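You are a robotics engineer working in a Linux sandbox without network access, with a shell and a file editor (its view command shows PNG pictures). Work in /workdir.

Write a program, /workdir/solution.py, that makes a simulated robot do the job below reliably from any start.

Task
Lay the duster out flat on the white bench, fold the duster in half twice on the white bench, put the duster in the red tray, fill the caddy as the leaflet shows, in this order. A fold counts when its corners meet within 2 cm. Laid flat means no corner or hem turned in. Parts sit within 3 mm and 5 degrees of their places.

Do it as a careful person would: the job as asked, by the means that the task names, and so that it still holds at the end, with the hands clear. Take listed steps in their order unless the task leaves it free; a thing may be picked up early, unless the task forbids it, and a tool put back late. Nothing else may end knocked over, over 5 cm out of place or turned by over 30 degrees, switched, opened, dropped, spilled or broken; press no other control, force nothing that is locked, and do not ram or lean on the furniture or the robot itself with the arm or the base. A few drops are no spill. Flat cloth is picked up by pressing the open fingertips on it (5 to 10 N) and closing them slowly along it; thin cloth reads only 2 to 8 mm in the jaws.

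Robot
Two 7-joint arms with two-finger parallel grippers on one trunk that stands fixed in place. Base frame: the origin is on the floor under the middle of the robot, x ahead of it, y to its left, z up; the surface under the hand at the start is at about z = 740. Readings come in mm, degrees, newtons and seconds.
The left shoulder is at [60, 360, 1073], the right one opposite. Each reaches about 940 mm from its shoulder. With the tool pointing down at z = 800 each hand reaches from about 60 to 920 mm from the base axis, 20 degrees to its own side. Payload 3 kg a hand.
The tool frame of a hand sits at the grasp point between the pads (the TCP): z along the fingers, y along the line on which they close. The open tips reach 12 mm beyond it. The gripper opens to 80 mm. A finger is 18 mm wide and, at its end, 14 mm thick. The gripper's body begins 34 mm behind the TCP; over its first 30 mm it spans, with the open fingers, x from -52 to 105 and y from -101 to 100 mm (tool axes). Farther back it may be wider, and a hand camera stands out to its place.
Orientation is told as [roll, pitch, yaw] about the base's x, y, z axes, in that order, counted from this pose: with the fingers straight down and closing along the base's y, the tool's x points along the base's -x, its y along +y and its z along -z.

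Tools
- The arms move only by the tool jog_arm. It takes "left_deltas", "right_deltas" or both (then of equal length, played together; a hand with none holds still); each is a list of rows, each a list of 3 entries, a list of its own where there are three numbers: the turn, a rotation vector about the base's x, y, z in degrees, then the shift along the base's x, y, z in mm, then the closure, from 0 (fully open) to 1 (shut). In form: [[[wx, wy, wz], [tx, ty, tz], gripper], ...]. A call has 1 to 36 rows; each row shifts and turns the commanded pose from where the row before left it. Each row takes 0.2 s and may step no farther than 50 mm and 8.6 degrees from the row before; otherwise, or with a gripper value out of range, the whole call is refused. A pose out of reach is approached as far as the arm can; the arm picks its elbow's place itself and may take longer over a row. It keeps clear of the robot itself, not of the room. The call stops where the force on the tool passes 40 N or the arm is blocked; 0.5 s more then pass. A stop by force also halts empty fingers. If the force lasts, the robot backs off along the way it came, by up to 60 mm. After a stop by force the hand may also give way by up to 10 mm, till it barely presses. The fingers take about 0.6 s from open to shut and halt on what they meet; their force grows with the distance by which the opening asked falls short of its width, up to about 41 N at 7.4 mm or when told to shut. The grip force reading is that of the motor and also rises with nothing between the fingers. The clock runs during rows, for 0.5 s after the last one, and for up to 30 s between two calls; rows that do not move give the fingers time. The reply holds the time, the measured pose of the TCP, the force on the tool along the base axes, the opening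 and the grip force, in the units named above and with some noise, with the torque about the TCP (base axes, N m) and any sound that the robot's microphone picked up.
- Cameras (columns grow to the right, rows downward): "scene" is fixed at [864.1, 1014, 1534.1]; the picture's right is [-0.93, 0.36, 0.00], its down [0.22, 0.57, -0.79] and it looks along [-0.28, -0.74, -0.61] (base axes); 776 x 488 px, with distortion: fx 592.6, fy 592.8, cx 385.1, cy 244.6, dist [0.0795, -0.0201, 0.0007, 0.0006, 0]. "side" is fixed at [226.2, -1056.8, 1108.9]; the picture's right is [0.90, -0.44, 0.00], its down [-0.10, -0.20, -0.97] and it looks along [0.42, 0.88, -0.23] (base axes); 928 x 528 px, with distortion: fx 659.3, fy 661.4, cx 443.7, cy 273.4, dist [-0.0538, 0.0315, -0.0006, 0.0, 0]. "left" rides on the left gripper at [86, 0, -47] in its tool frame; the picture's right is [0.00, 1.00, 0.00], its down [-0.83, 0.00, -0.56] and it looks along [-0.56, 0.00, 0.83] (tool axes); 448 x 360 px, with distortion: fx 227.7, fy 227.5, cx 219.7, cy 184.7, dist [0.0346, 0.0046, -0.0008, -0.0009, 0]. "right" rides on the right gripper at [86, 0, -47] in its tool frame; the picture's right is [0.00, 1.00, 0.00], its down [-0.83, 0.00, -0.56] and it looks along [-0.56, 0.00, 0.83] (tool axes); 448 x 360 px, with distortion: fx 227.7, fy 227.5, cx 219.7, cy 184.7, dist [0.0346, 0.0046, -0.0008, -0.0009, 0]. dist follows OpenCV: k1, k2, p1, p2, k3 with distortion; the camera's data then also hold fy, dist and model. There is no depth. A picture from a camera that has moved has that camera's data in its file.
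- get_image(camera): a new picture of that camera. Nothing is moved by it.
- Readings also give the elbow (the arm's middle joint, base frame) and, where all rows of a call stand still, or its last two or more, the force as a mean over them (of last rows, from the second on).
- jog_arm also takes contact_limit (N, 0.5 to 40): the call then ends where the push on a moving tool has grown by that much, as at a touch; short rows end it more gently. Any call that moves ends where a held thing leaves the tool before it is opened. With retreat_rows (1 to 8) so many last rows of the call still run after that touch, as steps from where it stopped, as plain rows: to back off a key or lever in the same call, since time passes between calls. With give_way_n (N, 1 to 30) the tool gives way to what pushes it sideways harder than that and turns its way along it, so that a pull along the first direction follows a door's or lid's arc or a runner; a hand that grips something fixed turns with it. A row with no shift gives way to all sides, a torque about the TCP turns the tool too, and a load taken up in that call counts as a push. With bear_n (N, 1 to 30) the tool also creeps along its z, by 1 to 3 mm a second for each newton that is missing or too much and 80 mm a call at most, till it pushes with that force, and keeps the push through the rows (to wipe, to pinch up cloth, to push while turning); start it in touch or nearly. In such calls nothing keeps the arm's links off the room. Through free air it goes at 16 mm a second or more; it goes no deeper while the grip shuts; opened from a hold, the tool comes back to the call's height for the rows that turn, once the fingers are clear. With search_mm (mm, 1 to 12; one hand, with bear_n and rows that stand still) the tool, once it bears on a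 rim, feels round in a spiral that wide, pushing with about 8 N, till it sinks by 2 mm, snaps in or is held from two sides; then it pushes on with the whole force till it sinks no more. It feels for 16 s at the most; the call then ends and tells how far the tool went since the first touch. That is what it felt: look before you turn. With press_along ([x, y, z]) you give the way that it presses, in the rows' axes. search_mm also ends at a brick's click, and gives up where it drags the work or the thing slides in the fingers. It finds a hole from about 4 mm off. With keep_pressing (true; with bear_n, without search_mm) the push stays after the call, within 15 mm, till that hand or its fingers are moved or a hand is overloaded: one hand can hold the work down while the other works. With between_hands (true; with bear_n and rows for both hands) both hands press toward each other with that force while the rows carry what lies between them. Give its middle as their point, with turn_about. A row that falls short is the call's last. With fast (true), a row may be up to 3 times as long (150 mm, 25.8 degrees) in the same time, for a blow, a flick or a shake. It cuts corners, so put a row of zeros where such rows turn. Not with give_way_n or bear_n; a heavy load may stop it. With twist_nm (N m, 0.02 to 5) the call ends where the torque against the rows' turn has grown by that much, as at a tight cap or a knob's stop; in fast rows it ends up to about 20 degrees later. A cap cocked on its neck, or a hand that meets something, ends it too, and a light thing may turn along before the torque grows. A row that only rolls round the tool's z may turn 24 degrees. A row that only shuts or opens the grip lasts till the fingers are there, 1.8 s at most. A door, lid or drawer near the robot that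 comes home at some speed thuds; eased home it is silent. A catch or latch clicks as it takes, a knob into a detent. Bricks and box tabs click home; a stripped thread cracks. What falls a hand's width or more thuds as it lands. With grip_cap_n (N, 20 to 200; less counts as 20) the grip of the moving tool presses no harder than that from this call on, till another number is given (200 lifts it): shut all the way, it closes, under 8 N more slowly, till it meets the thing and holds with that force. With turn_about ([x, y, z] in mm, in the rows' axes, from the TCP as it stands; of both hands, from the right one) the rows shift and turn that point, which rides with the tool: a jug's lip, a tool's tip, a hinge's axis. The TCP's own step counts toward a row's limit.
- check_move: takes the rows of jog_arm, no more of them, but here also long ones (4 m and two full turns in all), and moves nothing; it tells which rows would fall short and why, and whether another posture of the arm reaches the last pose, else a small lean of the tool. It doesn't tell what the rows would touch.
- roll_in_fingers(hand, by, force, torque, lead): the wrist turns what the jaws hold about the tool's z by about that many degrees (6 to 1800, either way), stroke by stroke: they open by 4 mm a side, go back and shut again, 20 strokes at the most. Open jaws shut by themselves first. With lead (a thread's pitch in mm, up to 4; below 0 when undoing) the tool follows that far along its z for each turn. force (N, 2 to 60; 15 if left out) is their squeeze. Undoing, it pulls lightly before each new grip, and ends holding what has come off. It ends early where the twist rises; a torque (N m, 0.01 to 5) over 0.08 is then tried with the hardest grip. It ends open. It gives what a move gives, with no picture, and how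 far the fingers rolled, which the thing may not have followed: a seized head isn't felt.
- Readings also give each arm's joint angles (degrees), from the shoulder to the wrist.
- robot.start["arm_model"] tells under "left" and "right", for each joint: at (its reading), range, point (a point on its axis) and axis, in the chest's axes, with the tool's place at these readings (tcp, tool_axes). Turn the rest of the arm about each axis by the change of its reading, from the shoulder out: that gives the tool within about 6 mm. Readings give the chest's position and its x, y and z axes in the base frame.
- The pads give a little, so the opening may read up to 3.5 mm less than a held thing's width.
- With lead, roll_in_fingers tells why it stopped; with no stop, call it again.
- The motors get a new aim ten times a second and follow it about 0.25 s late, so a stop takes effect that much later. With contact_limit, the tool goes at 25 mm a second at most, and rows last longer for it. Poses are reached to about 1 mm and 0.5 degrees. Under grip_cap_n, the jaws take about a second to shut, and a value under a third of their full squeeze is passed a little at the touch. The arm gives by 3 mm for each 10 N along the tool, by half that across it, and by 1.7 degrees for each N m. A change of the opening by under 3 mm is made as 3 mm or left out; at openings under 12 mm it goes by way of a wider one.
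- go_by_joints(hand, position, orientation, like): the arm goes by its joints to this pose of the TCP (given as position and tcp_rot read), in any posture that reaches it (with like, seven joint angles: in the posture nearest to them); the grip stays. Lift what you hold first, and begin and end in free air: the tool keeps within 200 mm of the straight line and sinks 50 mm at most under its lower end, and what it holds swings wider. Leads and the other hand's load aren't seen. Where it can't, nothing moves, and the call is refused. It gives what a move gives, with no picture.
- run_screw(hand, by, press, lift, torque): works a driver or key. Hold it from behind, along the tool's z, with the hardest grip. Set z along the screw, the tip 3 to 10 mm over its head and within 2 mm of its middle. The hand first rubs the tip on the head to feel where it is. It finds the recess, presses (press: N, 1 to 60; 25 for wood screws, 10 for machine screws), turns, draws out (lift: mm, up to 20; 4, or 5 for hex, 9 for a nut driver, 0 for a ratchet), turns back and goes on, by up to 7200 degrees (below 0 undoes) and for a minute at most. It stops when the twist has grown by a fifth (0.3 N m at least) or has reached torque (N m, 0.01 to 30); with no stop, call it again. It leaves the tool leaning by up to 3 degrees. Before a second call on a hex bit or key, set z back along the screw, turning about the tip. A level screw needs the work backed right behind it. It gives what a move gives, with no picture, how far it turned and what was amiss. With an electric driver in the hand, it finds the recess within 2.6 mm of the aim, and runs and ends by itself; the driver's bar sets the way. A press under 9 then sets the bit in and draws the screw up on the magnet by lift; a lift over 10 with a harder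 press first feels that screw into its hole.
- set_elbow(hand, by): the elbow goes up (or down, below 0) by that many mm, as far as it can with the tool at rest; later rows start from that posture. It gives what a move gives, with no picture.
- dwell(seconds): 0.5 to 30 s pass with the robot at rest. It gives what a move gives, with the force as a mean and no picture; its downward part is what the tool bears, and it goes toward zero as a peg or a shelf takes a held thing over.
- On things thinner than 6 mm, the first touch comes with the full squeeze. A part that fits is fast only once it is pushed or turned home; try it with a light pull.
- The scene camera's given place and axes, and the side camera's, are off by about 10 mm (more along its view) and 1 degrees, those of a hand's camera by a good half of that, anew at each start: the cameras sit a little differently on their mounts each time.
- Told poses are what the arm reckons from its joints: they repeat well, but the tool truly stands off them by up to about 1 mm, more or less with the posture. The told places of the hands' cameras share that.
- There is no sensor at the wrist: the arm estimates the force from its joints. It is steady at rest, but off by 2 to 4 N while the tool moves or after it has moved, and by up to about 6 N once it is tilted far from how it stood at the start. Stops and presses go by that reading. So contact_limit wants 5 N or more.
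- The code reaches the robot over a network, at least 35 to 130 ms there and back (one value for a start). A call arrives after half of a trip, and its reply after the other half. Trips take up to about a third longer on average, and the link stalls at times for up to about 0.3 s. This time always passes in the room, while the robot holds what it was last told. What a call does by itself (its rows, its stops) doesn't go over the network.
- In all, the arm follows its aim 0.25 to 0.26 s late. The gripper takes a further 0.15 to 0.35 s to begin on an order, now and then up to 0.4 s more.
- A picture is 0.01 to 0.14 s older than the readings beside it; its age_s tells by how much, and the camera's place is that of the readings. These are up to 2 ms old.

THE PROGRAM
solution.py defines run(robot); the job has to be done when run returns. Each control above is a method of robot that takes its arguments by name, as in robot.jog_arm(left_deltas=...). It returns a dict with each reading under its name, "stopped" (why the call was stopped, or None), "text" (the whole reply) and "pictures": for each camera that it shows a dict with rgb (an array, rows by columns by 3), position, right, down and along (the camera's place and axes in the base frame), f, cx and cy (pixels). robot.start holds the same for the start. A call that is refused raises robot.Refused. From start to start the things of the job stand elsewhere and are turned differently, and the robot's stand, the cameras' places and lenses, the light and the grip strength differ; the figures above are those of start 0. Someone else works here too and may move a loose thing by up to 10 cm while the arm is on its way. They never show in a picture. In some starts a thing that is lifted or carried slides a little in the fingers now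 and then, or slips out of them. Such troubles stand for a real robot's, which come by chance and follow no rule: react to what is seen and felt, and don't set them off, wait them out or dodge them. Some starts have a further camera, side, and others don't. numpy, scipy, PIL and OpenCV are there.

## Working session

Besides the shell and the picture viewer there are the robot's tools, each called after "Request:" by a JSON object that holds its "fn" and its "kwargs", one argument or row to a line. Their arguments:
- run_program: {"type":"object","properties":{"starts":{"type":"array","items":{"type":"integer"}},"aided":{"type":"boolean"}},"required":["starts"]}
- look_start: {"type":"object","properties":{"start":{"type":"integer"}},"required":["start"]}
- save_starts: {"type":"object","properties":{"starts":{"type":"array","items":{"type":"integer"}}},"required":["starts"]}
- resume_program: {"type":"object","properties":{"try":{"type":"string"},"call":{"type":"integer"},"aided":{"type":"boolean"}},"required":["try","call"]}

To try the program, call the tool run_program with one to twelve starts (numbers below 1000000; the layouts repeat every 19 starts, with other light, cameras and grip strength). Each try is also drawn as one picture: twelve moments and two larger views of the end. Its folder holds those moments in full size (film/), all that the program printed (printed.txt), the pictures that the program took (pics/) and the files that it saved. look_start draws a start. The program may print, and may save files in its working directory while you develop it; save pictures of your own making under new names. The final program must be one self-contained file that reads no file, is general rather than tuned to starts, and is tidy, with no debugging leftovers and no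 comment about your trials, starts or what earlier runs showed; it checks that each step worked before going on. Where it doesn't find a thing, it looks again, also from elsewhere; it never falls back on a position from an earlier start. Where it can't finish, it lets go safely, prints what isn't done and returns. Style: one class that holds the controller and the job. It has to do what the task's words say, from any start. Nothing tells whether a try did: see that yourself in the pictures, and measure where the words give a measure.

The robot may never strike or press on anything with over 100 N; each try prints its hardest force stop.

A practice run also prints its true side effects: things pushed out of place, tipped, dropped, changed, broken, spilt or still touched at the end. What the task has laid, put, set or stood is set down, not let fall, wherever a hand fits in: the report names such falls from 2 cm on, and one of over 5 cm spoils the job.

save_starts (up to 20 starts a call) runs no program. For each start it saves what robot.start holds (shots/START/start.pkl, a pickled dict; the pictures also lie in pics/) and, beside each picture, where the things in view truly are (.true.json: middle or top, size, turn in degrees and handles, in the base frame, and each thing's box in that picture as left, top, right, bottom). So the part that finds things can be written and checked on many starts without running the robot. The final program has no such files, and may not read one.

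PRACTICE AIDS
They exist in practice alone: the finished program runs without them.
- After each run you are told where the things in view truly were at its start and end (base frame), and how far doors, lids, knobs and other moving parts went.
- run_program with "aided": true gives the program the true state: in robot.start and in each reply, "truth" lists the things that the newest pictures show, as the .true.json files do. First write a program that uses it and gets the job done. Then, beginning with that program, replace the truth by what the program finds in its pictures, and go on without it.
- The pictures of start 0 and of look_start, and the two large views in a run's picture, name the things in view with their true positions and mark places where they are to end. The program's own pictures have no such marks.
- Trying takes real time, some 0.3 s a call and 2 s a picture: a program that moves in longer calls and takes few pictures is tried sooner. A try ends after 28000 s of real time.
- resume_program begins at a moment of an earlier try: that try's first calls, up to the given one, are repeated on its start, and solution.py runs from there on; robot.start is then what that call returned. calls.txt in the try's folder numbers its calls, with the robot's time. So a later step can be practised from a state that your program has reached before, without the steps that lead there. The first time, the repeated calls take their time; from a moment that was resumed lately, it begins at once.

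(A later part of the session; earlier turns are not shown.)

Request:
{"fn": "run_program", "kwargs": {
  "starts": [114,115,116,117,119,121,122,123,124,126,131,132],
  "aided": true
}}

```text
start 114: the program ran to its end; ended at 1286 s after 758 calls; force stops 22, the hardest at 40 N; side effects: kit tray was pushed out of place; kit cloth is still touched; picture: runs/049_start114/film.png
truly, at the start (base frame, mm): duster middle [550.0, -4.0, 762.0], its own corners [[452.0, 65.0, 750.0], [511.0, -35.0, 742.0], [512.0, -84.0, 755.0], [622.0, 51.0, 741.0]], 28% lying open; white bench top [648.0, 50.0, 740.0], turned -90.0 degrees; red tray top [498.0, -275.0, 744.0], turned -90.0 degrees; cleaning caddy middle [621.0, 270.0, 757.0], turned -176.0 degrees; alcohol bottle middle [447.0, 396.0, 792.0], turned -6.0 degrees; swab tube middle [419.0, 326.0, 791.0], turned 10.0 degrees; contact cleaner can middle [481.0, 592.0, 794.0], turned -78.0 degrees; inspection loupe middle [413.0, 464.0, 769.0], turned 41.0 degrees; abrasive block middle [525.0, 417.0, 772.0], turned -118.0 degrees; grease pot middle [448.0, 219.0, 770.0], turned 63.0 degrees; terminal brush middle [355.0, 509.0, 781.0], turned -93.0 degrees; red tray middle [498.0, -275.0, 752.0], turned -90.0 degrees; leaflet middle [854.0, 342.0, 873.0], turned -87.0 degrees
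truly, at the end (base frame, mm): duster middle [518.0, -125.0, 745.0], its own corners [[635.0, -36.0, 787.0], [360.0, -60.0, 756.0], [349.0, -54.0, 746.0], [632.0, -36.0, 758.0]], 47% lying open; white bench top [648.0, 50.0, 740.0], turned -90.0 degrees; red tray top [866.0, -392.0, 744.0], turned -90.0 degrees; cleaning caddy middle [621.0, 270.0, 757.0], turned -176.0 degrees; alcohol bottle middle [447.0, 396.0, 792.0], turned -6.0 degrees; swab tube middle [419.0, 326.0, 791.0], turned 10.0 degrees; contact cleaner can middle [481.0, 592.0, 794.0], turned -78.0 degrees; inspection loupe middle [413.0, 464.0, 769.0], turned 41.0 degrees; abrasive block middle [525.0, 417.0, 772.0], turned -118.0 degrees; grease pot middle [448.0, 219.0, 770.0], turned 63.0 degrees; terminal brush middle [355.0, 509.0, 781.0], turned -93.0 degrees; red tray middle [866.0, -392.0, 752.0], turned -90.0 degrees

start 115: the program ran to its end; ended at 1265 s after 880 calls; force stops 33, the hardest at 40 N; side effects: kit tray was pushed out of place; kit cloth is still touched; picture: runs/049_start115/film.png
truly, at the start (base frame, mm): duster middle [617.0, -85.0, 762.0], its own corners [[515.0, -71.0, 747.0], [587.0, -127.0, 741.0], [587.0, -180.0, 749.0], [633.0, 16.0, 741.0]], 21% lying open; white bench top [698.0, -50.0, 740.0], turned -90.0 degrees; red tray top [548.0, -375.0, 744.0], turned -90.0 degrees; cleaning caddy middle [616.0, 269.0, 757.0], turned 142.0 degrees; alcohol bottle middle [440.0, 329.0, 792.0], turned 83.0 degrees; swab tube middle [372.0, 362.0, 791.0], turned -125.0 degrees; contact cleaner can middle [422.0, 74.0, 794.0], turned 111.0 degrees; inspection loupe middle [432.0, 415.0, 769.0], turned 81.0 degrees; abrasive block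 middle [587.0, 87.0, 772.0], turned -123.0 degrees; grease pot middle [399.0, 484.0, 770.0], turned 10.0 degrees; terminal brush middle [523.0, 475.0, 781.0], turned 139.0 degrees; leaflet middle [860.0, 168.0, 873.0], turned -90.0 degrees
truly, at the end (base frame, mm): duster middle [637.0, -496.0, 752.0], its own corners [[609.0, -583.0, 766.0], [511.0, -402.0, 747.0], [711.0, -595.0, 788.0], [676.0, -384.0, 753.0]], 30% lying open; white bench top [698.0, -50.0, 740.0], turned -90.0 degrees; red tray top [914.0, -493.0, 744.0], turned -90.0 degrees; cleaning caddy middle [616.0, 269.0, 757.0], turned 142.0 degrees; alcohol bottle middle [440.0, 329.0, 792.0], turned 83.0 degrees; swab tube middle [372.0, 362.0, 791.0], turned -125.0 degrees; contact cleaner can middle [422.0, 74.0, 794.0], turned 111.0 degrees; inspection loupe middle [432.0, 415.0, 769.0], turned 81.0 degrees; abrasive block middle [587.0, 87.0, 772.0], turned -123.0 degrees; grease pot middle [399.0, 484.0, 770.0], turned 10.0 degrees; terminal brush middle [523.0, 475.0, 781.0], turned 139.0 degrees; red tray middle [914.0, -493.0, 752.0], turned -90.0 degrees

start 116: the program ran to its end; ended at 349 s after 189 calls; force stops 1, the hardest at 40 N; side effects: none; picture: runs/049_start116/film.png
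truly, at the start (base frame, mm): duster middle [625.0, -123.0, 760.0], its own corners [[535.0, -35.0, 753.0], [558.0, -129.0, 742.0], [564.0, -223.0, 744.0], [697.0, -52.0, 741.0]], 24% lying open; white bench top [648.0, -50.0, 740.0], turned -90.0 degrees; red tray top [498.0, -375.0, 744.0], turned -90.0 degrees; cleaning caddy middle [627.0, 150.0, 757.0], turned -177.0 degrees; alcohol bottle middle [479.0, 39.0, 792.0], turned -163.0 degrees; swab tube middle [410.0, 399.0, 791.0], turned -166.0 degrees; contact cleaner can middle [435.0, 150.0, 794.0], turned -65.0 degrees; inspection loupe middle [435.0, 294.0, 769.0], turned 65.0 degrees; abrasive block middle [541.0, 294.0, 772.0], turned 130.0 degrees; grease pot middle [480.0, 481.0, 770.0], turned 82.0 degrees; terminal brush middle [360.0, 384.0, 781.0], turned 119.0 degrees; leaflet middle [866.0, 222.0, 873.0], turned -90.0 degrees; red tray middle [498.0, -375.0, 752.0], turned -90.0 degrees
truly, at the end (base frame, mm): duster middle [403.0, -226.0, 751.0], its own corners [[367.0, -331.0, 771.0], [304.0, -344.0, 702.0], [353.0, -39.0, 752.0], [587.0, -190.0, 755.0]], 51% lying open; white bench top [648.0, -50.0, 740.0], turned -90.0 degrees; red tray top [498.0, -375.0, 744.0], turned -90.0 degrees; cleaning caddy middle [627.0, 150.0, 757.0], turned -177.0 degrees; alcohol bottle middle [479.0, 39.0, 792.0], turned -163.0 degrees; swab tube middle [410.0, 399.0, 791.0], turned -166.0 degrees; contact cleaner can middle [435.0, 150.0, 794.0], turned -65.0 degrees; inspection loupe middle [435.0, 294.0, 769.0], turned 65.0 degrees; abrasive block middle [541.0, 294.0, 772.0], turned 130.0 degrees; grease pot middle [480.0, 481.0, 770.0], turned 82.0 degrees; terminal brush middle [360.0, 384.0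, 781.0], turned 119.0 degrees; red tray middle [498.0, -375.0, 752.0], turned -90.0 degrees

start 117: the program ran to its end; ended at 1294 s after 726 calls; force stops 17, the hardest at 42 N; side effects: kit tray was pushed out of place; picture: runs/049_start117/film.png
truly, at the start (base frame, mm): duster middle [673.0, -46.0, 763.0], its own corners [[586.0, -3.0, 756.0], [635.0, -62.0, 741.0], [648.0, -121.0, 763.0], [695.0, 54.0, 741.0]], 24% lying open; white bench top [698.0, -50.0, 740.0], turned -90.0 degrees; red tray top [548.0, -375.0, 744.0], turned -90.0 degrees; cleaning caddy middle [662.0, 286.0, 757.0], turned -173.0 degrees; alcohol bottle middle [450.0, 202.0, 792.0], turned 91.0 degrees; swab tube middle [423.0, 260.0, 791.0], turned -133.0 degrees; contact cleaner can middle [561.0, 433.0, 794.0], turned 146.0 degrees; inspection loupe middle [428.0, -21.0, 769.0], turned -109.0 degrees; abrasive block middle [476.0, 505.0, 772.0], turned 79.0 degrees; grease pot middle [444.0, 399.0, 770.0], turned 61.0 degrees; terminal brush middle [573.0, 63.0, 781.0], turned -148.0 degrees; red tray middle [548.0, -375.0, 752.0], turned -90.0 degrees
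truly, at the end (base frame, mm): duster middle [532.0, -184.0, 743.0], its own corners [[664.0, -52.0, 741.0], [350.0, -150.0, 747.0], [357.0, -146.0, 745.0], [669.0, -79.0, 745.0]], 52% lying open; white bench top [698.0, -50.0, 740.0], turned -90.0 degrees; red tray top [914.0, -493.0, 744.0], turned -90.0 degrees; cleaning caddy middle [662.0, 286.0, 757.0], turned -173.0 degrees; alcohol bottle middle [450.0, 202.0, 792.0], turned 91.0 degrees; swab tube middle [423.0, 260.0, 791.0], turned -133.0 degrees; contact cleaner can middle [561.0, 433.0, 794.0], turned 146.0 degrees; inspection loupe middle [428.0, 58.0, 769.0], turned -108.0 degrees; abrasive block middle [476.0, 505.0, 772.0], turned 79.0 degrees; grease pot middle [444.0, 399.0, 770.0], turned 61.0 degrees; terminal brush middle [573.0, 63.0, 781.0], turned -148.0 degrees

start 119: the program ran to its end; ended at 1548 s after 1125 calls; force stops 4, the hardest at 40 N; side effects: none; picture: runs/049_start119/film.png
truly, at the start (base frame, mm): duster middle [614.0, -78.0, 764.0], its own corners [[524.0, -16.0, 752.0], [551.0, -94.0, 742.0], [565.0, -138.0, 741.0], [667.0, -25.0, 741.0]], 23% lying open; white bench top [748.0, -50.0, 740.0], turned -90.0 degrees; red tray top [598.0, -375.0, 744.0], turned -90.0 degrees; cleaning caddy middle [704.0, 179.0, 757.0], turned 116.0 degrees; alcohol bottle middle [466.0, 270.0, 792.0], turned 69.0 degrees; swab tube middle [494.0, 371.0, 791.0], turned 94.0 degrees; contact cleaner can middle [554.0, 224.0, 794.0], turned 12.0 degrees; inspection loupe middle [516.0, 74.0, 769.0], turned -83.0 degrees; abrasive block middle [478.0, 438.0, 772.0], turned 157.0 degrees; grease pot middle [601.0, 347.0, 770.0], turned -19.0 degrees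; terminal brush middle [539.0, 133.0, 781.0], turned 179.0 degrees; red tray middle [598.0, -375.0, 752.0], turned -90.0 degrees; leaflet middle [953.0, 213.0, 873.0], turned -98.0 degrees
truly, at the end (base frame, mm): duster middle [582.0, -146.0, 744.0], its own corners [[435.0, 20.0, 743.0], [401.0, -241.0, 741.0], [701.0, -183.0, 742.0], [768.0, -15.0, 741.0]], 78% lying open; white bench top [748.0, -50.0, 740.0], turned -90.0 degrees; red tray top [600.0, -374.0, 744.0], turned -90.0 degrees; cleaning caddy middle [704.0, 179.0, 757.0], turned 116.0 degrees; alcohol bottle middle [466.0, 270.0, 792.0], turned 69.0 degrees; swab tube middle [494.0, 371.0, 791.0], turned 94.0 degrees; contact cleaner can middle [554.0, 224.0, 794.0], turned 12.0 degrees; inspection loupe middle [689.0, 449.0, 769.0], turned -84.0 degrees; abrasive block middle [478.0, 438.0, 772.0], turned 157.0 degrees; grease pot middle [601.0, 347.0, 770.0], turned -19.0 degrees; terminal brush middle [539.0, 133.0, 781.0], turned 179.0 degrees; red tray middle [600.0, -374.0, 752.0], turned -90.0 degrees
Not done: lay the duster flat, fold it twice and put it in the tray; fill the caddy (the duster could not be laid flat and folded).

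start 121: the program ran to its end; ended at 463 s after 271 calls; force stops 2, the hardest at 47 N; side effects: none; picture: runs/049_start121/film.png
truly, at the start (base frame, mm): duster middle [589.0, -24.0, 762.0], its own corners [[516.0, 68.0, 741.0], [571.0, -38.0, 741.0], [597.0, -191.0, 741.0], [631.0, 47.0, 741.0]], 31% lying open; white bench top [648.0, -50.0, 740.0], turned -90.0 degrees; red tray top [498.0, -375.0, 744.0], turned -90.0 degrees; cleaning caddy middle [595.0, 293.0, 757.0], turned 95.0 degrees; alcohol bottle middle [500.0, 473.0, 792.0], turned 126.0 degrees; swab tube middle [451.0, 308.0, 791.0], turned 71.0 degrees; contact cleaner can middle [332.0, 104.0, 794.0], turned 123.0 degrees; inspection loupe middle [445.0, 389.0, 769.0], turned 157.0 degrees; abrasive block middle [427.0, 66.0, 772.0], turned 92.0 degrees; grease pot middle [493.0, 70.0, 770.0], turned -123.0 degrees; terminal brush middle [440.0, 205.0, 781.0], turned 92.0 degrees; red tray middle [498.0, -375.0, 752.0], turned -90.0 degrees; leaflet middle [809.0, 313.0, 873.0], turned -91.0 degrees
truly, at the end (base frame, mm): duster middle [365.0, -370.0, 760.0], its own corners [[442.0, -262.0, 768.0], [350.0, -480.0, 741.0], [285.0, -349.0, 757.0], [436.0, -217.0, 741.0]], 27% lying open; white bench top [648.0, -50.0, 740.0], turned -90.0 degrees; red tray top [499.0, -380.0, 744.0], turned -91.0 degrees; cleaning caddy middle [595.0, 293.0, 757.0], turned 95.0 degrees; alcohol bottle middle [500.0, 473.0, 792.0], turned 126.0 degrees; swab tube middle [451.0, 308.0, 791.0], turned 71.0 degrees; contact cleaner can middle [332.0, 104.0, 794.0], turned 123.0 degrees; inspection loupe middle [445.0, 389.0, 769.0], turned 157.0 degrees; abrasive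 block middle [427.0, 66.0, 772.0], turned 92.0 degrees; grease pot middle [493.0, 70.0, 770.0], turned -123.0 degrees; terminal brush middle [440.0, 205.0, 781.0], turned 92.0 degrees; red tray middle [499.0, -380.0, 752.0], turned -91.0 degrees
Not done: lay the duster flat, fold it twice and put it in the tray; fill the caddy (the red tray was not found).

start 122: the program ran to its end; ended at 1328 s after 726 calls; force stops 3, the hardest at 40 N; side effects: kit tray was pushed out of place; kit cloth is still touched; picture: runs/049_start122/film.png
truly, at the start (base frame, mm): duster middle [676.0, 35.0, 765.0], its own corners [[589.0, 96.0, 752.0], [617.0, 19.0, 755.0], [612.0, -38.0, 741.0], [725.0, 127.0, 741.0]], 23% lying open; white bench top [748.0, 50.0, 740.0], turned -90.0 degrees; red tray top [598.0, -275.0, 744.0], turned -90.0 degrees; cleaning caddy middle [730.0, 269.0, 757.0], turned 75.0 degrees; alcohol bottle middle [626.0, 464.0, 792.0], turned 160.0 degrees; swab tube middle [537.0, 111.0, 791.0], turned -91.0 degrees; contact cleaner can middle [494.0, 430.0, 794.0], turned -141.0 degrees; inspection loupe middle [531.0, 255.0, 769.0], turned 39.0 degrees; abrasive block middle [595.0, 558.0, 772.0], turned 48.0 degrees; grease pot middle [708.0, 507.0, 770.0], turned 25.0 degrees; terminal brush middle [563.0, 491.0, 781.0], turned -69.0 degrees; red tray middle [598.0, -275.0, 752.0], turned -90.0 degrees
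truly, at the end (base frame, mm): duster middle [532.0, -178.0, 750.0], its own corners [[499.0, -17.0, 793.0], [443.0, -21.0, 759.0], [444.0, -349.0, 741.0], [498.0, -340.0, 797.0]], 52% lying open; white bench top [748.0, 50.0, 740.0], turned -90.0 degrees; red tray top [955.0, -393.0, 744.0], turned -90.0 degrees; cleaning caddy middle [730.0, 269.0, 757.0], turned 75.0 degrees; alcohol bottle middle [626.0, 464.0, 792.0], turned 160.0 degrees; swab tube middle [476.0, 142.0, 791.0], turned -91.0 degrees; contact cleaner can middle [494.0, 430.0, 794.0], turned -141.0 degrees; inspection loupe middle [531.0, 255.0, 769.0], turned 39.0 degrees; abrasive block middle [595.0, 558.0, 772.0], turned 48.0 degrees; grease pot middle [708.0, 507.0, 770.0], turned 25.0 degrees; terminal brush middle [563.0, 491.0, 781.0], turned -69.0 degrees

start 123: the program ran to its end; ended at 1330 s after 738 calls; force stops 66, the hardest at 40 N; side effects: kit tray was pushed out of place; kit cloth is still touched; picture: runs/049_start123/film.png
truly, at the start (base frame, mm): duster middle [452.0, -127.0, 763.0], its own corners [[359.0, -64.0, 752.0], [406.0, -143.0, 757.0], [414.0, -190.0, 756.0], [524.0, -72.0, 741.0]], 26% lying open; white bench top [598.0, -50.0, 740.0], turned -90.0 degrees; red tray top [448.0, -375.0, 744.0], turned -90.0 degrees; cleaning caddy middle [528.0, 171.0, 757.0], turned 105.0 degrees; alcohol bottle middle [351.0, 209.0, 792.0], turned 8.0 degrees; swab tube middle [381.0, 494.0, 791.0], turned -41.0 degrees; contact cleaner can middle [332.0, 322.0, 794.0], turned -30.0 degrees; inspection loupe middle [395.0, 305.0, 769.0], turned 2.0 degrees; abrasive block middle [562.0, 402.0, 772.0], turned 174.0 degrees; grease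 pot middle [388.0, 53.0, 770.0], turned 99.0 degrees; terminal brush middle [477.0, 453.0, 781.0], turned -1.0 degrees; leaflet middle [780.0, 196.0, 873.0], turned -89.0 degrees; red tray middle [448.0, -375.0, 752.0], turned -90.0 degrees
truly, at the end (base frame, mm): duster middle [426.0, -256.0, 743.0], its own corners [[348.0, -95.0, 753.0], [345.0, -95.0, 755.0], [348.0, -424.0, 741.0], [353.0, -420.0, 755.0]], 51% lying open; white bench top [598.0, -50.0, 740.0], turned -90.0 degrees; red tray top [817.0, -494.0, 744.0], turned -90.0 degrees; cleaning caddy middle [528.0, 171.0, 757.0], turned 105.0 degrees; alcohol bottle middle [351.0, 209.0, 792.0], turned 8.0 degrees; swab tube middle [381.0, 494.0, 791.0], turned -41.0 degrees; contact cleaner can middle [332.0, 322.0, 794.0], turned -30.0 degrees; inspection loupe middle [395.0, 305.0, 769.0], turned 2.0 degrees; abrasive block middle [562.0, 402.0, 772.0], turned 174.0 degrees; grease pot middle [388.0, 53.0, 770.0], turned 99.0 degrees; terminal brush middle [477.0, 453.0, 781.0], turned -1.0 degrees; leaflet middle [780.0, 196.0, 873.0], turned -89.0 degrees

start 124: the program ran to its end; ended at 239 s after 153 calls; force stops 0; side effects: kit tray was pushed out of place; picture: runs/049_start124/film.png
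truly, at the start (base frame, mm): duster middle [624.0, -121.0, 763.0], its own corners [[550.0, -24.0, 741.0], [583.0, -131.0, 741.0], [564.0, -223.0, 742.0], [707.0, -76.0, 741.0]], 28% lying open; white bench top [748.0, -50.0, 740.0], turned -90.0 degrees; red tray top [598.0, -375.0, 744.0], turned -90.0 degrees; cleaning caddy middle [720.0, 296.0, 757.0], turned 38.0 degrees; alcohol bottle middle [424.0, 51.0, 792.0], turned 112.0 degrees; swab tube middle [543.0, 407.0, 791.0], turned 70.0 degrees; contact cleaner can middle [493.0, 125.0, 794.0], turned -135.0 degrees; inspection loupe middle [443.0, 259.0, 769.0], turned 122.0 degrees; abrasive block middle [518.0, 330.0, 772.0], turned 28.0 degrees; grease pot middle [640.0, 71.0, 770.0], turned -168.0 degrees; terminal brush middle [708.0, 56.0, 781.0], turned -96.0 degrees; red tray middle [598.0, -375.0, 752.0], turned -90.0 degrees
truly, at the end (base frame, mm): duster middle [638.0, -436.0, 748.0], its own corners [[664.0, -616.0, 746.0], [583.0, -362.0, 745.0], [454.0, -323.0, 742.0], [608.0, -361.0, 745.0]], 33% lying open; white bench top [748.0, -50.0, 740.0], turned -90.0 degrees; red tray top [947.0, -491.0, 744.0], turned -90.0 degrees; cleaning caddy middle [720.0, 296.0, 757.0], turned 38.0 degrees; alcohol bottle middle [661.0, 447.0, 792.0], turned 112.0 degrees; swab tube middle [543.0, 407.0, 791.0], turned 70.0 degrees; contact cleaner can middle [493.0, 125.0, 794.0], turned -135.0 degrees; inspection loupe middle [443.0, 259.0, 769.0], turned 122.0 degrees; abrasive block middle [518.0, 330.0, 772.0], turned 28.0 degrees; grease pot middle [601.0, 146.0, 770.0], turned -168.0 degrees; terminal brush middle [539.0, 206.0, 781.0], turned 179.0 degrees
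Not done: lay the duster flat, fold it twice and put it in the tray; fill the caddy (the tray could not be slid to its place).

start 126: the program ran to its end; ended at 1387 s after 792 calls; force stops 25, the hardest at 40 N; side effects: kit tray was pushed out of place; kit cloth is still touched; picture: runs/049_start126/film.png
truly, at the start (base frame, mm): duster middle [670.0, 71.0, 764.0], its own corners [[584.0, 146.0, 745.0], [614.0, 53.0, 741.0], [631.0, 34.0, 751.0], [733.0, 156.0, 741.0]], 25% lying open; white bench top [698.0, 50.0, 740.0], turned -90.0 degrees; red tray top [548.0, -275.0, 744.0], turned -90.0 degrees; cleaning caddy middle [692.0, 369.0, 757.0], turned -61.0 degrees; alcohol bottle middle [384.0, 392.0, 792.0], turned 174.0 degrees; swab tube middle [554.0, 440.0, 791.0], turned 85.0 degrees; contact cleaner can middle [542.0, 288.0, 794.0], turned 110.0 degrees; inspection loupe middle [551.0, 186.0, 769.0], turned -135.0 degrees; abrasive block middle [401.0, 565.0, 772.0], turned -20.0 degrees; grease pot middle [457.0, 496.0, 770.0], turned 156.0 degrees; terminal brush middle [424.0, 233.0, 781.0], turned -162.0 degrees; red tray middle [548.0, -275.0, 752.0], turned -90.0 degrees
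truly, at the end (base frame, mm): duster middle [457.0, -225.0, 742.0], its own corners [[388.0, -400.0, 741.0], [388.0, -393.0, 743.0], [371.0, -68.0, 754.0], [367.0, -64.0, 741.0]], 51% lying open; white bench top [698.0, 50.0, 740.0], turned -90.0 degrees; red tray top [912.0, -394.0, 744.0], turned -91.0 degrees; cleaning caddy middle [692.0, 369.0, 757.0], turned -61.0 degrees; alcohol bottle middle [384.0, 392.0, 792.0], turned 174.0 degrees; swab tube middle [554.0, 440.0, 791.0], turned 85.0 degrees; contact cleaner can middle [542.0, 288.0, 794.0], turned 110.0 degrees; inspection loupe middle [551.0, 186.0, 769.0], turned -135.0 degrees; abrasive block middle [401.0, 565.0, 772.0], turned -20.0 degrees; grease pot middle [457.0, 496.0, 770.0], turned 156.0 degrees; terminal brush middle [424.0, 233.0, 781.0], turned -162.0 degrees

start 131: the program ran to its end; ended at 1431 s after 898 calls; force stops 63, the hardest at 40 N; side effects: kit tray was pushed out of place; kit cloth is still touched; picture: runs/049_start131/film.png
truly, at the start (base frame, mm): duster middle [489.0, -39.0, 763.0], its own corners [[382.0, -2.0, 757.0], [453.0, -65.0, 750.0], [462.0, -127.0, 758.0], [541.0, 44.0, 741.0]], 28% lying open; white bench top [598.0, -50.0, 740.0], turned -90.0 degrees; red tray top [448.0, -375.0, 744.0], turned -90.0 degrees; cleaning caddy middle [582.0, 359.0, 757.0], turned -18.0 degrees; alcohol bottle middle [295.0, 4.0, 792.0], turned -6.0 degrees; swab tube middle [302.0, 119.0, 791.0], turned 82.0 degrees; contact cleaner can middle [524.0, 51.0, 794.0], turned 27.0 degrees; inspection loupe middle [514.0, 118.0, 769.0], turned -49.0 degrees; abrasive block middle [630.0, 115.0, 772.0], turned -26.0 degrees; grease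 pot middle [447.0, 201.0, 770.0], turned -146.0 degrees; terminal brush middle [417.0, 81.0, 781.0], turned -93.0 degrees; leaflet middle [833.0, 283.0, 873.0], turned -91.0 degrees; red tray middle [448.0, -375.0, 752.0], turned -90.0 degrees
truly, at the end (base frame, mm): duster middle [521.0, -432.0, 749.0], its own corners [[503.0, -468.0, 741.0], [582.0, -593.0, 750.0], [506.0, -353.0, 743.0], [438.0, -277.0, 774.0]], 46% lying open; white bench top [598.0, -50.0, 740.0], turned -90.0 degrees; red tray top [814.0, -493.0, 744.0], turned -90.0 degrees; cleaning caddy middle [582.0, 359.0, 757.0], turned -18.0 degrees; alcohol bottle middle [295.0, 4.0, 792.0], turned -6.0 degrees; swab tube middle [302.0, 119.0, 791.0], turned 82.0 degrees; contact cleaner can middle [524.0, 51.0, 794.0], turned 27.0 degrees; inspection loupe middle [514.0, 118.0, 769.0], turned -49.0 degrees; abrasive block middle [630.0, 115.0, 772.0], turned -26.0 degrees; grease pot middle [447.0, 201.0, 770.0], turned -146.0 degrees; terminal brush middle [417.0, 81.0, 781.0], turned -93.0 degrees; red tray middle [814.0, -493.0, 752.0], turned -90.0 degrees

start 132: the program ran to its end; ended at 1318 s after 761 calls; force stops 3, the hardest at 40 N; side effects: kit tray was pushed out of place; kit cloth is still touched; picture: runs/049_start132/film.png
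truly, at the start (base frame, mm): duster middle [638.0, -7.0, 763.0], its own corners [[547.0, 38.0, 754.0], [589.0, -32.0, 741.0], [573.0, -69.0, 741.0], [720.0, 55.0, 741.0]], 25% lying open; white bench top [748.0, -50.0, 740.0], turned -90.0 degrees; red tray top [598.0, -375.0, 744.0], turned -90.0 degrees; cleaning caddy middle [682.0, 345.0, 757.0], turned -65.0 degrees; alcohol bottle middle [502.0, 349.0, 792.0], turned -132.0 degrees; swab tube middle [463.0, 261.0, 791.0], turned 66.0 degrees; contact cleaner can middle [541.0, 229.0, 794.0], turned 13.0 degrees; inspection loupe middle [551.0, 128.0, 769.0], turned -101.0 degrees; abrasive block middle [646.0, 156.0, 772.0], turned -169.0 degrees; grease pot middle [484.0, 61.0, 770.0], turned 123.0 degrees; terminal brush middle [451.0, 141.0, 781.0], turned -140.0 degrees; red tray middle [598.0, -375.0, 752.0], turned -90.0 degrees; leaflet middle [975.0, 285.0, 873.0], turned -93.0 degrees
truly, at the end (base frame, mm): duster middle [594.0, -154.0, 742.0], its own corners [[447.0, 28.0, 741.0], [430.0, -297.0, 755.0], [747.0, -330.0, 741.0], [747.0, -9.0, 744.0]], 97% lying open; white bench top [748.0, -50.0, 740.0], turned -90.0 degrees; red tray top [944.0, -489.0, 744.0], turned -90.0 degrees; cleaning caddy middle [682.0, 345.0, 757.0], turned -65.0 degrees; alcohol bottle middle [502.0, 349.0, 792.0], turned -132.0 degrees; swab tube middle [463.0, 261.0, 791.0], turned 66.0 degrees; contact cleaner can middle [541.0, 229.0, 794.0], turned 13.0 degrees; inspection loupe middle [551.0, 128.0, 769.0], turned -101.0 degrees; abrasive block middle [646.0, 156.0, 772.0], turned -169.0 degrees; grease pot middle [480.0, 450.0, 770.0], turned 123.0 degrees; terminal brush middle [451.0, 141.0, 781.0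], turned -140.0 degrees; red tray middle [944.0, -489.0, 752.0], turned -90.0 degrees; leaflet middle [975.0, 285.0, 873.0], turned -93.0 degrees
```

```bash
cd /workdir; for s in 114 115 116 117 119 121 122 123 124 126 131 132; do echo "== $s: $(grep -c STOP runs/049_start$s/log.txt) stops, $(grep -c SHORT runs/049_start$s/log.txt) short, $(grep -c FOLDING runs/049_start$s/log.txt) folding, $(grep -c VERDICT runs/049_start$s/log.txt) verdicts; $(tail -1 runs/049_start$s/log.txt | cut -c1-100)"; done; grep -h STOP runs/049_start*/log.txt | sed 's/^\[[^]]*\]//' | cut -c1-70 | sort | uniq -c | sort -rn | head -20
```

```text
== 114: 25 stops, 7 short, 9 folding, 7 verdicts; [758 1286.3|4503] END TimeUp()
== 115: 38 stops, 5 short, 10 folding, 6 verdicts; [880 1265.4|4501] END TimeUp()
== 116: 5 stops, 1 short, 0 folding, 0 verdicts; [189 348.7|1258] END TimeUp('hem')
== 117: 27 stops, 3 short, 6 folding, 5 verdicts; [726 1294.0|4502] END TimeUp()
== 119: 6 stops, 3 short, 5 folding, 4 verdicts; [1125 1547.8|4192] END ok
== 121: 4 stops, 3 short, 0 folding, 0 verdicts; [271 463.3|1681] END ok
== 122: 15 stops, 3 short, 10 folding, 5 verdicts; [726 1328.2|4502] END TimeUp()
== 123: 71 stops, 3 short, 2 folding, 1 verdicts; [738 1329.8|4501] END TimeUp()
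== 124: 3 stops, 1 short, 0 folding, 0 verdicts; [153 239.0| 660] END ok
== 126: 28 stops, 4 short, 9 folding, 8 verdicts; [792 1387.2|4501] END TimeUp()
== 131: 71 stops, 4 short, 15 folding, 8 verdicts; [898 1430.8|4500] END TimeUp()
== 132: 13 stops, 16 short, 11 folding, 3 verdicts; [761 1317.8|4501] END TimeUp()
    113  STOP stopped in row 3 (right hand): the force on the tool passed its 
     58  STOP stopped in row 6 (right hand): the force on the tool passed its 
     25  STOP stopped in row 2 (right hand): the force on the tool passed its 
     24  STOP stopped in row 1 (right hand): the force on the tool passed its 
     11  STOP stopped in row 7 (left hand): the force on the tool changed by a
     11  STOP stopped in row 2 (right hand): the held thing left the tool; the
     10  STOP stopped in row 6 (left hand): the force on the tool changed by a
      7  STOP stopped in row 5 (right hand): the force on the tool changed by 
      4  STOP stopped in row 9 (right hand): the force on the tool passed its 
      4  STOP stopped in row 5 (right hand): the force on the tool passed its 
      4  STOP stopped in row 4 (right hand): the force on the tool passed its 
      4  STOP stopped in row 4 (left hand): the force on the tool changed by a
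      4  STOP stopped in row 3 (right hand): the force on the tool changed by 
      4  STOP stopped in row 2 (left hand): the held thing left the tool; the 
      3  STOP stopped in row 7 (right hand): the force on the tool passed its 
      3  STOP stopped in row 6 (right hand): the force on the tool changed by 
      3  STOP stopped in row 4 (right hand): the force on the tool changed by 
      3  STOP stopped in row 3 (left hand): the force on the tool changed by a
      2  STOP stopped in row 8 (right hand): the force on the tool passed its 
      2  STOP stopped in row 5 (left hand): the force on the tool changed by a
```

```bash
cd /workdir; grep -v TRUE runs/049_start123/log.txt | cut -c1-210 | sed -n 25,150p
```

```text
[ 50  69.6| 221] pinched {'right': 3.1} () dip 0.0
[ 57  86.3| 308] sheet [[446, -395], [564, -630], [663, -625], [532, -253]] folds 0 [ -70. -233.   62. -167.] [16.8 36.4 14.9 18.3] shear -62 creases 1202
[ 57  86.3| 308] spread 0.30 stale 0 draws 1 fumbles 0
[ 58  86.3| 308] draw_out [ 529. -308.    0.]
[ 60  90.9| 319] press {'right': (754.8, -2.2)}
[ 62  94.3| 335] pinched {'right': 0.5} () dip 0.0
[ 66  99.4| 353] sheet [[443, -392], [562, -632], [662, -625], [537, -261]] folds 0 [ -65. -232.   51. -172.] [16.2 39.  14.5 18.9] shear -52 creases 1396
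[ 66  99.4| 353] spread 0.30 stale 0 draws 1 fumbles 1
[ 67  99.4| 353] draw_out [ 527. -294.    0.]
[ 69 103.9| 360] press {'right': (754.5, -0.7)}
[ 71 107.3| 377] pinched {'right': 2.1} () dip 0.0
[ 76 126.9| 460] sheet [[362, -226], [494, -548], [626, -626], [519, -242]] folds 0 [  14. -179.   66. -175.] [24.3 35.  14.2  9.4] shear 172 creases 278
[ 76 126.9| 460] spread 0.38 stale 0 draws 2 fumbles 0
[ 77 126.9| 460] DO ends 108 [([537.0, -299.0], 15, 9), ([612.0, -623.0], 40, 0)] lean 10
[ 79 130.4| 470] hem left 13.5 eff []
[ 80 132.5| 475] press {'left': (756.3, -1.1), 'right': (754.9, 0.7)}
[ 82 135.9| 492] pinched {'left': 3.1, 'right': 3.1} [] dip 0.0
[ 84 141.3| 522] STOP stopped in row 5 (left hand): the force on the tool changed by as much as was asked; the c [ 433. -408. 1110.] [-2.4, 3.4, 0.1]
[ 84 141.3| 522] stretched 308
[ 86 149.5| 559] right joints [30.0, 40.0, -35.0, 121.0, 57.0, 39.0, -137.0]
[ 88 154.2| 576] right unwound [-7.0, -30.0, -6.0, 147.0, -4.0, 63.0, -101.0]
[ 90 157.3| 584] sheet [[497, -16], [377, -255], [620, -428], [631, -52]] folds 0 [ -65.  -35.   42. -195.] [13.5 23.4 10.8  2.6] shear 104 creases 0
[ 90 157.3| 584] spread 0.61 stale 0 draws 0 fumbles 0
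[ 91 157.3| 587] DO edge 328 [([503.0, -6.0], 25, 8), ([364.0, -278.0], 20, 6.5)] lean 10
[ 93 160.2| 595] hem left 0.0 eff [[-40.9, -10.3]]
[ 94 160.2| 598] hem right -0.5 eff [[20.3, 9.7]]
[ 95 162.3| 605] press {'left': (754.0, -1.8), 'right': (755.4, 1.2)}
[ 97 165.7| 619] pinched {'left': 2.3, 'right': 2.6} ['right'] dip -1
[ 99 170.3| 639] STOP stopped in row 4 (left hand): the force on the tool changed by as much as was asked; the c [ 433. -392. 1109.] [-1.3, 3.1, -1.4]
[ 99 170.3| 639] stretched 276
[101 178.3| 669] right joints [34.0, 46.0, -38.0, 113.0, 59.0, 44.0, -134.0]
[103 183.1| 682] right unwound [-7.0, -30.0, -6.0, 147.0, -4.0, 63.0, -101.0]
[105 186.2| 690] sheet [[668, -74], [341, -90], [337, -415], [669, -407]] folds 0 [-5. -8. -1. -0.] [ 2.1 18.5  3.4  3.6] shear 19 creases 0
[106 186.2| 690] smooth [341. -90.   0.] 65 0
[108 190.7| 699] press {'right': (754.2, -2.8)}
[109 191.7| 702] STOP stopped in row 3 (right hand): the force on the tool passed its limit at 40 N (the reading [ 388. -135.  754.] [-1.6, 0.1, 4.2]
[109 191.7| 702] press {'right': (754.2, -2.4)}
[112 197.1| 717] sheet [[667, -75], [340, -89], [337, -415], [668, -407]] folds 0 [-6. -7. -2. -1.] [ 1.9 18.2  2.7  3.4] shear 16 creases 0
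[113 197.1| 718] smooth [340. -89.   0.] 64 0
[115 202.6| 727] press {'right': (754.2, -5.5)}
[116 204.4| 732] press {'right': (753.9, 19.2)}
[117 205.6| 736] press {'right': (754.3, -6.3)}
[118 206.9| 740] press {'right': (754.0, 2.3)}
[121 217.6| 773] sheet [[667, -74], [344, -90], [336, -415], [668, -407]] folds 0 [-9. -9. -0. -0.] [ 2.7 18.2  4.7  4. ] shear 22 creases 0
[121 217.6| 773] spread 0.97 stale 0 draws 0 fumbles 0
[122 217.6| 774] DO edge 321 [([340.0, -118.0], 20, 6.5), ([336.0, -413.0], 20, 6.5)] lean 10
[124 221.4| 781] hem left 30.0 eff [[-16.9, -10.2]]
[124 221.4| 781] right joints [-13.0, 9.0, 14.0, 167.0, 64.0, 9.0, -151.0]
[126 225.1| 786] right unwound [-7.0, -30.0, -6.0, 147.0, -3.0, 63.0, -101.0]
[128 228.1| 794] sheet [[666, -74], [344, -91], [336, -415], [668, -407]] folds 0 [-10.  -8.  -1.  -0.] [ 2.6 18.   4.2  3.5] shear 22 creases 0
[129 228.1| 794] smooth [344. -91.   0.] 64 0
[131 232.9| 803] press {'right': (754.1, 26.3)}
[132 233.6| 805] STOP stopped in row 1 (right hand): the force on the tool passed its limit at 40 N (the reading [ 390. -136.  754.] [-0.3, 0.5, 9.9]
[132 233.6| 805] press {'right': (754.2, 2.8)}
[133 234.8| 809] press {'right': (755.1, -7.0)}
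[134 236.0| 813] press {'right': (754.5, -6.4)}
[135 236.9| 815] STOP stopped in row 2 (right hand): the force on the tool passed its limit at 40 N (the reading [ 389. -136.  754.] [-1.7, -0.9, 0.5]
[138 242.1| 835] sheet [[667, -75], [342, -88], [337, -415], [668, -408]] folds 0 [-7. -5. -2. -1.] [ 2.5 17.9  2.8  3.7] shear 17 creases 0
[139 242.1| 835] smooth [342. -88.   0.] 64 0
[141 246.6| 843] press {'right': (754.1, 22.8)}
[142 247.2| 844] STOP stopped in row 1 (right hand): the force on the tool passed its limit at 40 N (the reading [ 387. -132.  754.] [-1.4, -1.3, 4.3]
[142 247.2| 844] press {'right': (754.2, -1.3)}
[145 257.0| 876] sheet [[667, -75], [339, -85], [337, -415], [668, -407]] folds 0 [-5. -3. -2. -1.] [ 2.  18.5  2.4  3.9] shear 14 creases 0
[145 257.0| 876] spread 0.98 stale 0 draws 0 fumbles 1
[146 257.0| 877] DO edge 336 [([335.0, -114.0], 20, 6.5), ([335.0, -416.0], 20, 6.5)] lean 10
[148 261.3| 886] hem left 30.0 eff [[-18.6, -10.8]]
[148 261.3| 886] right joints [-28.0, 10.0, 29.0, 167.0, 69.0, 5.0, -159.0]
[150 265.5| 890] right unwound [-7.0, -30.0, -6.0, 147.0, -3.0, 63.0, -101.0]
[152 268.3| 896] sheet [[666, -76], [339, -85], [337, -414], [667, -407]] folds 0 [-6. -4. -3. -2.] [ 2.  18.4  2.6  3.9] shear 13 creases 0
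[153 268.3| 896] smooth [339. -85.   0.] 65 0
[155 272.9| 906] press {'right': (754.3, -5.1)}
[156 273.8| 909] STOP stopped in row 2 (right hand): the force on the tool passed its limit at 40 N (the reading [ 385. -130.  754.] [-1.6, -1.6, 2.9]
[156 273.8| 909] press {'right': (754.3, -3.5)}
[157 275.1| 914] press {'right': (754.7, -5.8)}
[158 276.1| 919] STOP stopped in row 2 (right hand): the force on the tool passed its limit at 40 N (the reading [ 386. -130.  754.] [-2.4, -2.1, 2.3]
[158 276.1| 919] press {'right': (754.2, -4.1)}
[159 278.1| 925] STOP stopped in row 3 (right hand): the force on the tool passed its limit at 40 N (the reading [ 386. -130.  754.] [-0.7, -0.6, 1.3]
[162 285.1| 947] sheet [[336, -81], [338, -414], [666, -405], [668, -73]] folds 0 [ 0. -4. -1. -1.] [18.7  2.8  2.8  1.8] shear -12 creases 0
[163 285.1| 948] smooth [336. -81.   0.] 65 0
[165 289.6| 955] press {'right': (754.8, -4.8)}
[166 290.3| 957] STOP stopped in row 1 (right hand): the force on the tool passed its limit at 40 N (the reading [ 383. -126.  754.] [-0.4, 0.0, 1.8]
[166 290.3| 957] press {'right': (754.1, -4.3)}
[167 292.4| 963] STOP stopped in row 3 (right hand): the force on the tool passed its limit at 40 N (the reading [ 384. -126.  754.] [-1.7, -0.1, 0.5]
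[167 292.4| 963] press {'right': (754.4, -5.6)}
[168 293.8| 967] STOP stopped in row 3 (right hand): the force on the tool passed its limit at 40 N (the reading [ 384. -126.  754.] [-2.5, -1.4, 1.5]
[168 293.8| 967] press {'right': (754.3, -4.6)}
[170 295.7| 972] STOP stopped in row 1 (right hand): the force on the tool passed its limit at 40 N (the reading [ 384. -126.  754.] [-1.4, -2.2, 6.3]
[172 298.9| 979] sheet [[336, -81], [337, -415], [666, -406], [668, -73]] folds 0 [ 0. -4. -1. -0.] [18.8  2.1  1.7  2.7] shear -12 creases 0
[172 298.9| 979] spread 0.99 stale 0 draws 0 fumbles 2
[173 298.9| 980] DO edge 334 [([332.0, -111.0], 20, 6.5), ([335.0, -415.0], 20, 6.5)] lean 10
[175 303.1| 989] hem left 30.0 eff [[-19.6, -10.8]]
[175 303.1| 989] right joints [-26.0, 10.0, 28.0, 167.0, 70.0, 6.0, -160.0]
[177 307.4| 993] right unwound [-7.0, -30.0, -6.0, 147.0, -4.0, 63.0, -101.0]
[179 310.3| 999] sheet [[336, -81], [338, -414], [666, -405], [668, -73]] folds 0 [ 0. -5. -1. -0.] [18.9  2.5  2.3  1.8] shear -12 creases 0
[180 310.3| 999] smooth [336. -81.   0.] 66 0
[182 314.9|1006] STOP stopped in row 6 (right hand): the force on the tool passed its limit at 40 N (the reading [ 383. -127.  754.] [-0.6, -0.7, 2.4]
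[182 314.9|1006] press {'right': (754.2, -3.9)}
[183 317.1|1013] STOP stopped in row 3 (right hand): the force on the tool passed its limit at 40 N (the reading [ 383. -127.  754.] [-0.6, -1.0, 3.7]
[183 317.1|1013] press {'right': (754.1, -2.6)}
[184 318.3|1017] press {'right': (754.4, -2.5)}
[185 319.5|1022] press {'right': (754.2, 6.6)}
[189 327.9|1049] sheet [[336, -81], [337, -414], [666, -405], [668, -73]] folds 0 [ 0. -4. -1. -1.] [18.9  2.8  2.   2.4] shear -13 creases 0
[190 327.9|1050] smooth [336. -81.   0.] 66 0
[192 332.7|1059] STOP stopped in row 6 (right hand): the force on the tool passed its limit at 40 N (the reading [ 383. -128.  755.] [0.3, -0.9, 0.0]
[192 332.7|1059] press {'right': (755.2, -5.3)}
[193 334.1|1064] press {'right': (754.7, -4.2)}
[194 335.9|1071] press {'right': (753.9, 1.0)}
[195 336.7|1074] STOP stopped in row 1 (right hand): the force on the tool passed its limit at 40 N (the reading [ 383. -128.  754.] [-1.6, -1.1, 2.6]
[197 339.1|1084] sheet [[334, -80], [336, -414], [666, -405], [668, -73]] folds 0 [ 1. -3. -1.  1.] [19.2  2.9  3.1  2.4] shear -11 creases 0
[197 339.1|1084] spread 0.99 stale 0 draws 0 fumbles 3
[198 339.1|1085] DO hem 49 [([668.0, -74.0], 45, 4.5), ([665.0, -405.0], 45, 4.5)] lean 10
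[200 342.3|1092] hem left 4.0 eff [[46.8, 4.7]]
[201 342.3|1095] hem right 12.5 eff [[-46.0, 7.2]]
[202 344.5|1099] press {'left': (754.3, -3.6), 'right': (753.8, -4.6)}
[203 345.7|1103] press {'left': (754.3, -1.2), 'right': (753.6, -0.6)}
[206 350.5|1120] pinched {'left': 2.1, 'right': 1.8} [] dip 2.0
[211 365.4|1173] sheet [[314, -420], [649, -419], [655, -87], [319, -88]] folds 0 [ 2. -1.  3. -1.] [ 2.5  2.3  3.8 19. ] shear 9 creases 0
[212 365.4|1174] smooth [319. -88.   0.] 66 0
[214 370.4|1180] STOP stopped in row 6 (right hand): the force on the tool passed its limit at 40 N (the reading [ 365. -135.  754.] [-0.4, 1.2, 2.3]
[214 370.4|1180] press {'right': (754.4, -4.3)}
[215 371.8|1185] STOP stopped in row 3 (right hand): the force on the tool passed its limit at 40 N (the reading [ 365. -135.  754.] [-0.2, -2.2, 5.0]
[215 371.8|1185] press {'right': (754.1, -1.6)}
[218 381.7|1217] sheet [[314, -420], [649, -418], [655, -87], [320, -88]] folds 0 [ 2. -1.  2. -1.] [ 2.   2.2  3.9 18.5] shear 10 creases 0
[219 381.7|1217] smooth [320. -88.   0.] 65 0
[221 386.4|1225] STOP stopped in row 6 (right hand): the force on the tool passed its limit at 40 N (the reading [ 366. -135.  755.] [0.0, 0.2, 1.3]
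[221 386.4|1225] press {'right': (755.0, -5.6)}
```

```bash
cd /workdir; for d in runs/048*; do echo -n "$d $(grep -c 'passed its limit' $d/log.txt)/$(grep -c ' smooth ' $d/log.txt)  "; done; echo; grep -n "def press" -A22 src_ctx13/f_cloth.py; grep -n "def smooth" -A20 src_ctx13/f_cloth.py; grep -n "def let_go" -A6 src_ctx13/f_cloth.py
```

```text
runs/048_start100 1/16  runs/048_start102 21/18  runs/048_start103 10/20  runs/048_start104 1/2  runs/048_start105 0/14  runs/048_start106 7/13  runs/048_start110 5/10  runs/048_start112 34/25  runs/048_start113 0/10  runs/048_start95 1/5  runs/048_start97 14/18  runs/048_start98 2/9  
27:    def press(self, spots, opening, push):
28-        """Brings the fingertips down on the cloth until they bear on it; tells whether they got there."""
29-        self.move({h: self.risen(h, 930) for h in spots})
30-        if not self.move(self.descent(spots, opening), rest=2):
31-            return False
32-        wanted = {h: np.clip(self.load(h), -5, 5) + push for h in spots}
33-        self.move({h: [(place + (TOUCH + z) * UP,) for z in (7, 3, 0, -push / 5)] for h, (place, _, _) in spots.items()}, 9, rest=2)
34-        for _ in range(4):
35-            self.note('press', {h: (float(self.place(h)[2]), float(round(self.load(h) - wanted[h], 1))) for h in spots})
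36-            if all(abs(self.load(h) - wanted[h]) < 2.5 for h in spots):
37-                break
38-            self.shift({h: UP * np.clip(0.38 * (self.load(h) - wanted[h]), -3, 2.5) for h in spots}, rest=2)
39-        return True
40-
41-    def pinch(self, spots, singly=(), least=0.8, push=8, opening=50):
42-        """Presses the open fingertips on the cloth and gathers it; each tool goes along its drift while it shuts.
43-
44-        The hands in `singly` have to take one layer only, and all at least the width `least`. After a failure
45-        the next bite is made to differ."""
46-        self.fumbles += 1
47-        if not self.press(spots, opening, push):
48-            return False
49-        self.jog({h: [[[0, 0, 0], (drift / 6 * (k < 7)).tolist(), min(1.0, 1 - opening / 80 * (1 - k / 6))] for k in range(1, 10)]
65:    def smooth(self, corner, outward, dent):
66-        """Holds the cloth down with one finger while the other sweeps outward over a corner."""
67-        depth = np.clip(2 * dent + 28, 48, 78)
68-        opening = min(80.0, depth + 10)
69-        for veer in (0, 30, -30):
70-            way = ray(heading(outward) + veer)
71-            place = corner - way * depth
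72-            spots = {'right': (place, tipped(facing(self.out_for('right', place, way)), way, -self.spare), STILL)}
73-            if (self.workable('right', place + way * opening / 2, spots['right'][1], opening) and self.in_range('right', *spots['right'][:2]) and
74-                    self.reachable(self.descent(spots, 0))):
75-                self.note('smooth', corner.round(), round(dent, 1), veer)
76-                if self.press(spots, 0, 6):
77-                    step = self.turn('right')[:, 1] * np.sign(self.turn('right')[:, 1] @ way) * opening / 16
78-                    self.jog({'right': [[[0, 0, 0], (step * (1 < k < 10)).tolist(), 1 - opening / 80 * min(1, k / 8)] for k in range(1, 11)]})
79-                return self.shift({'right': 60 * UP})
80-
81-    def let_go(self, drifts, opening=44.0):
82-        self.jog({h: [[[0, 0, 0], (drift / 4 * (k < 5)).tolist(), 1 - opening / 80 * min(1, k / 4)] for k in range(1, 7)]
83-                  for h, drift in drifts.items()})
84-        self.shift({h: 70 * UP for h in drifts})
85-
--
372:    def smooth_corners(self, box, corners, dents):
373-        for k in corners:
374-            self.smooth(box[k], unit(box[k] - box[k - 1]) + unit(box[k] - box[k - 3]), dents[k])
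375-
376-    def tidy(self, near, folds):
377-        """Looks at the duster and smooths it; returns its outline and, if it lies well with so many folds, its corners."""
378-        outline, box, dents = self.examine(near, folds)
379-        for rounds in range(1 if folds else 3):
380-            if box is None or (folds and self.fumbles):
381-                break
382-            rough = np.argsort(box @ (AHEAD - ACROSS * (folds - 1)))[:3 - folds] if folds else np.flatnonzero(dents > 6 + 3 * rounds)
383-            if len(rough) and rounds < 2:
384-                self.smooth_corners(box, rough, dents)
385-            elif abs(self.shear(box)) > self.shear_limit:
386-                self.square_up(box)
387-            else:
388-                break
389-            outline, box, dents = self.examine(box.mean(0), folds)
390-        return outline, box if box is not None and self.neat(outline, box, folds) else None
391-
392-    def fold_twice(self, outline, box):
81:    def let_go(self, drifts, opening=44.0):
82-        self.jog({h: [[[0, 0, 0], (drift / 4 * (k < 5)).tolist(), 1 - opening / 80 * min(1, k / 4)] for k in range(1, 7)]
83-                  for h, drift in drifts.items()})
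84-        self.shift({h: 70 * UP for h in drifts})
85-
86-    @staticmethod
87-    def line(left, right):
```

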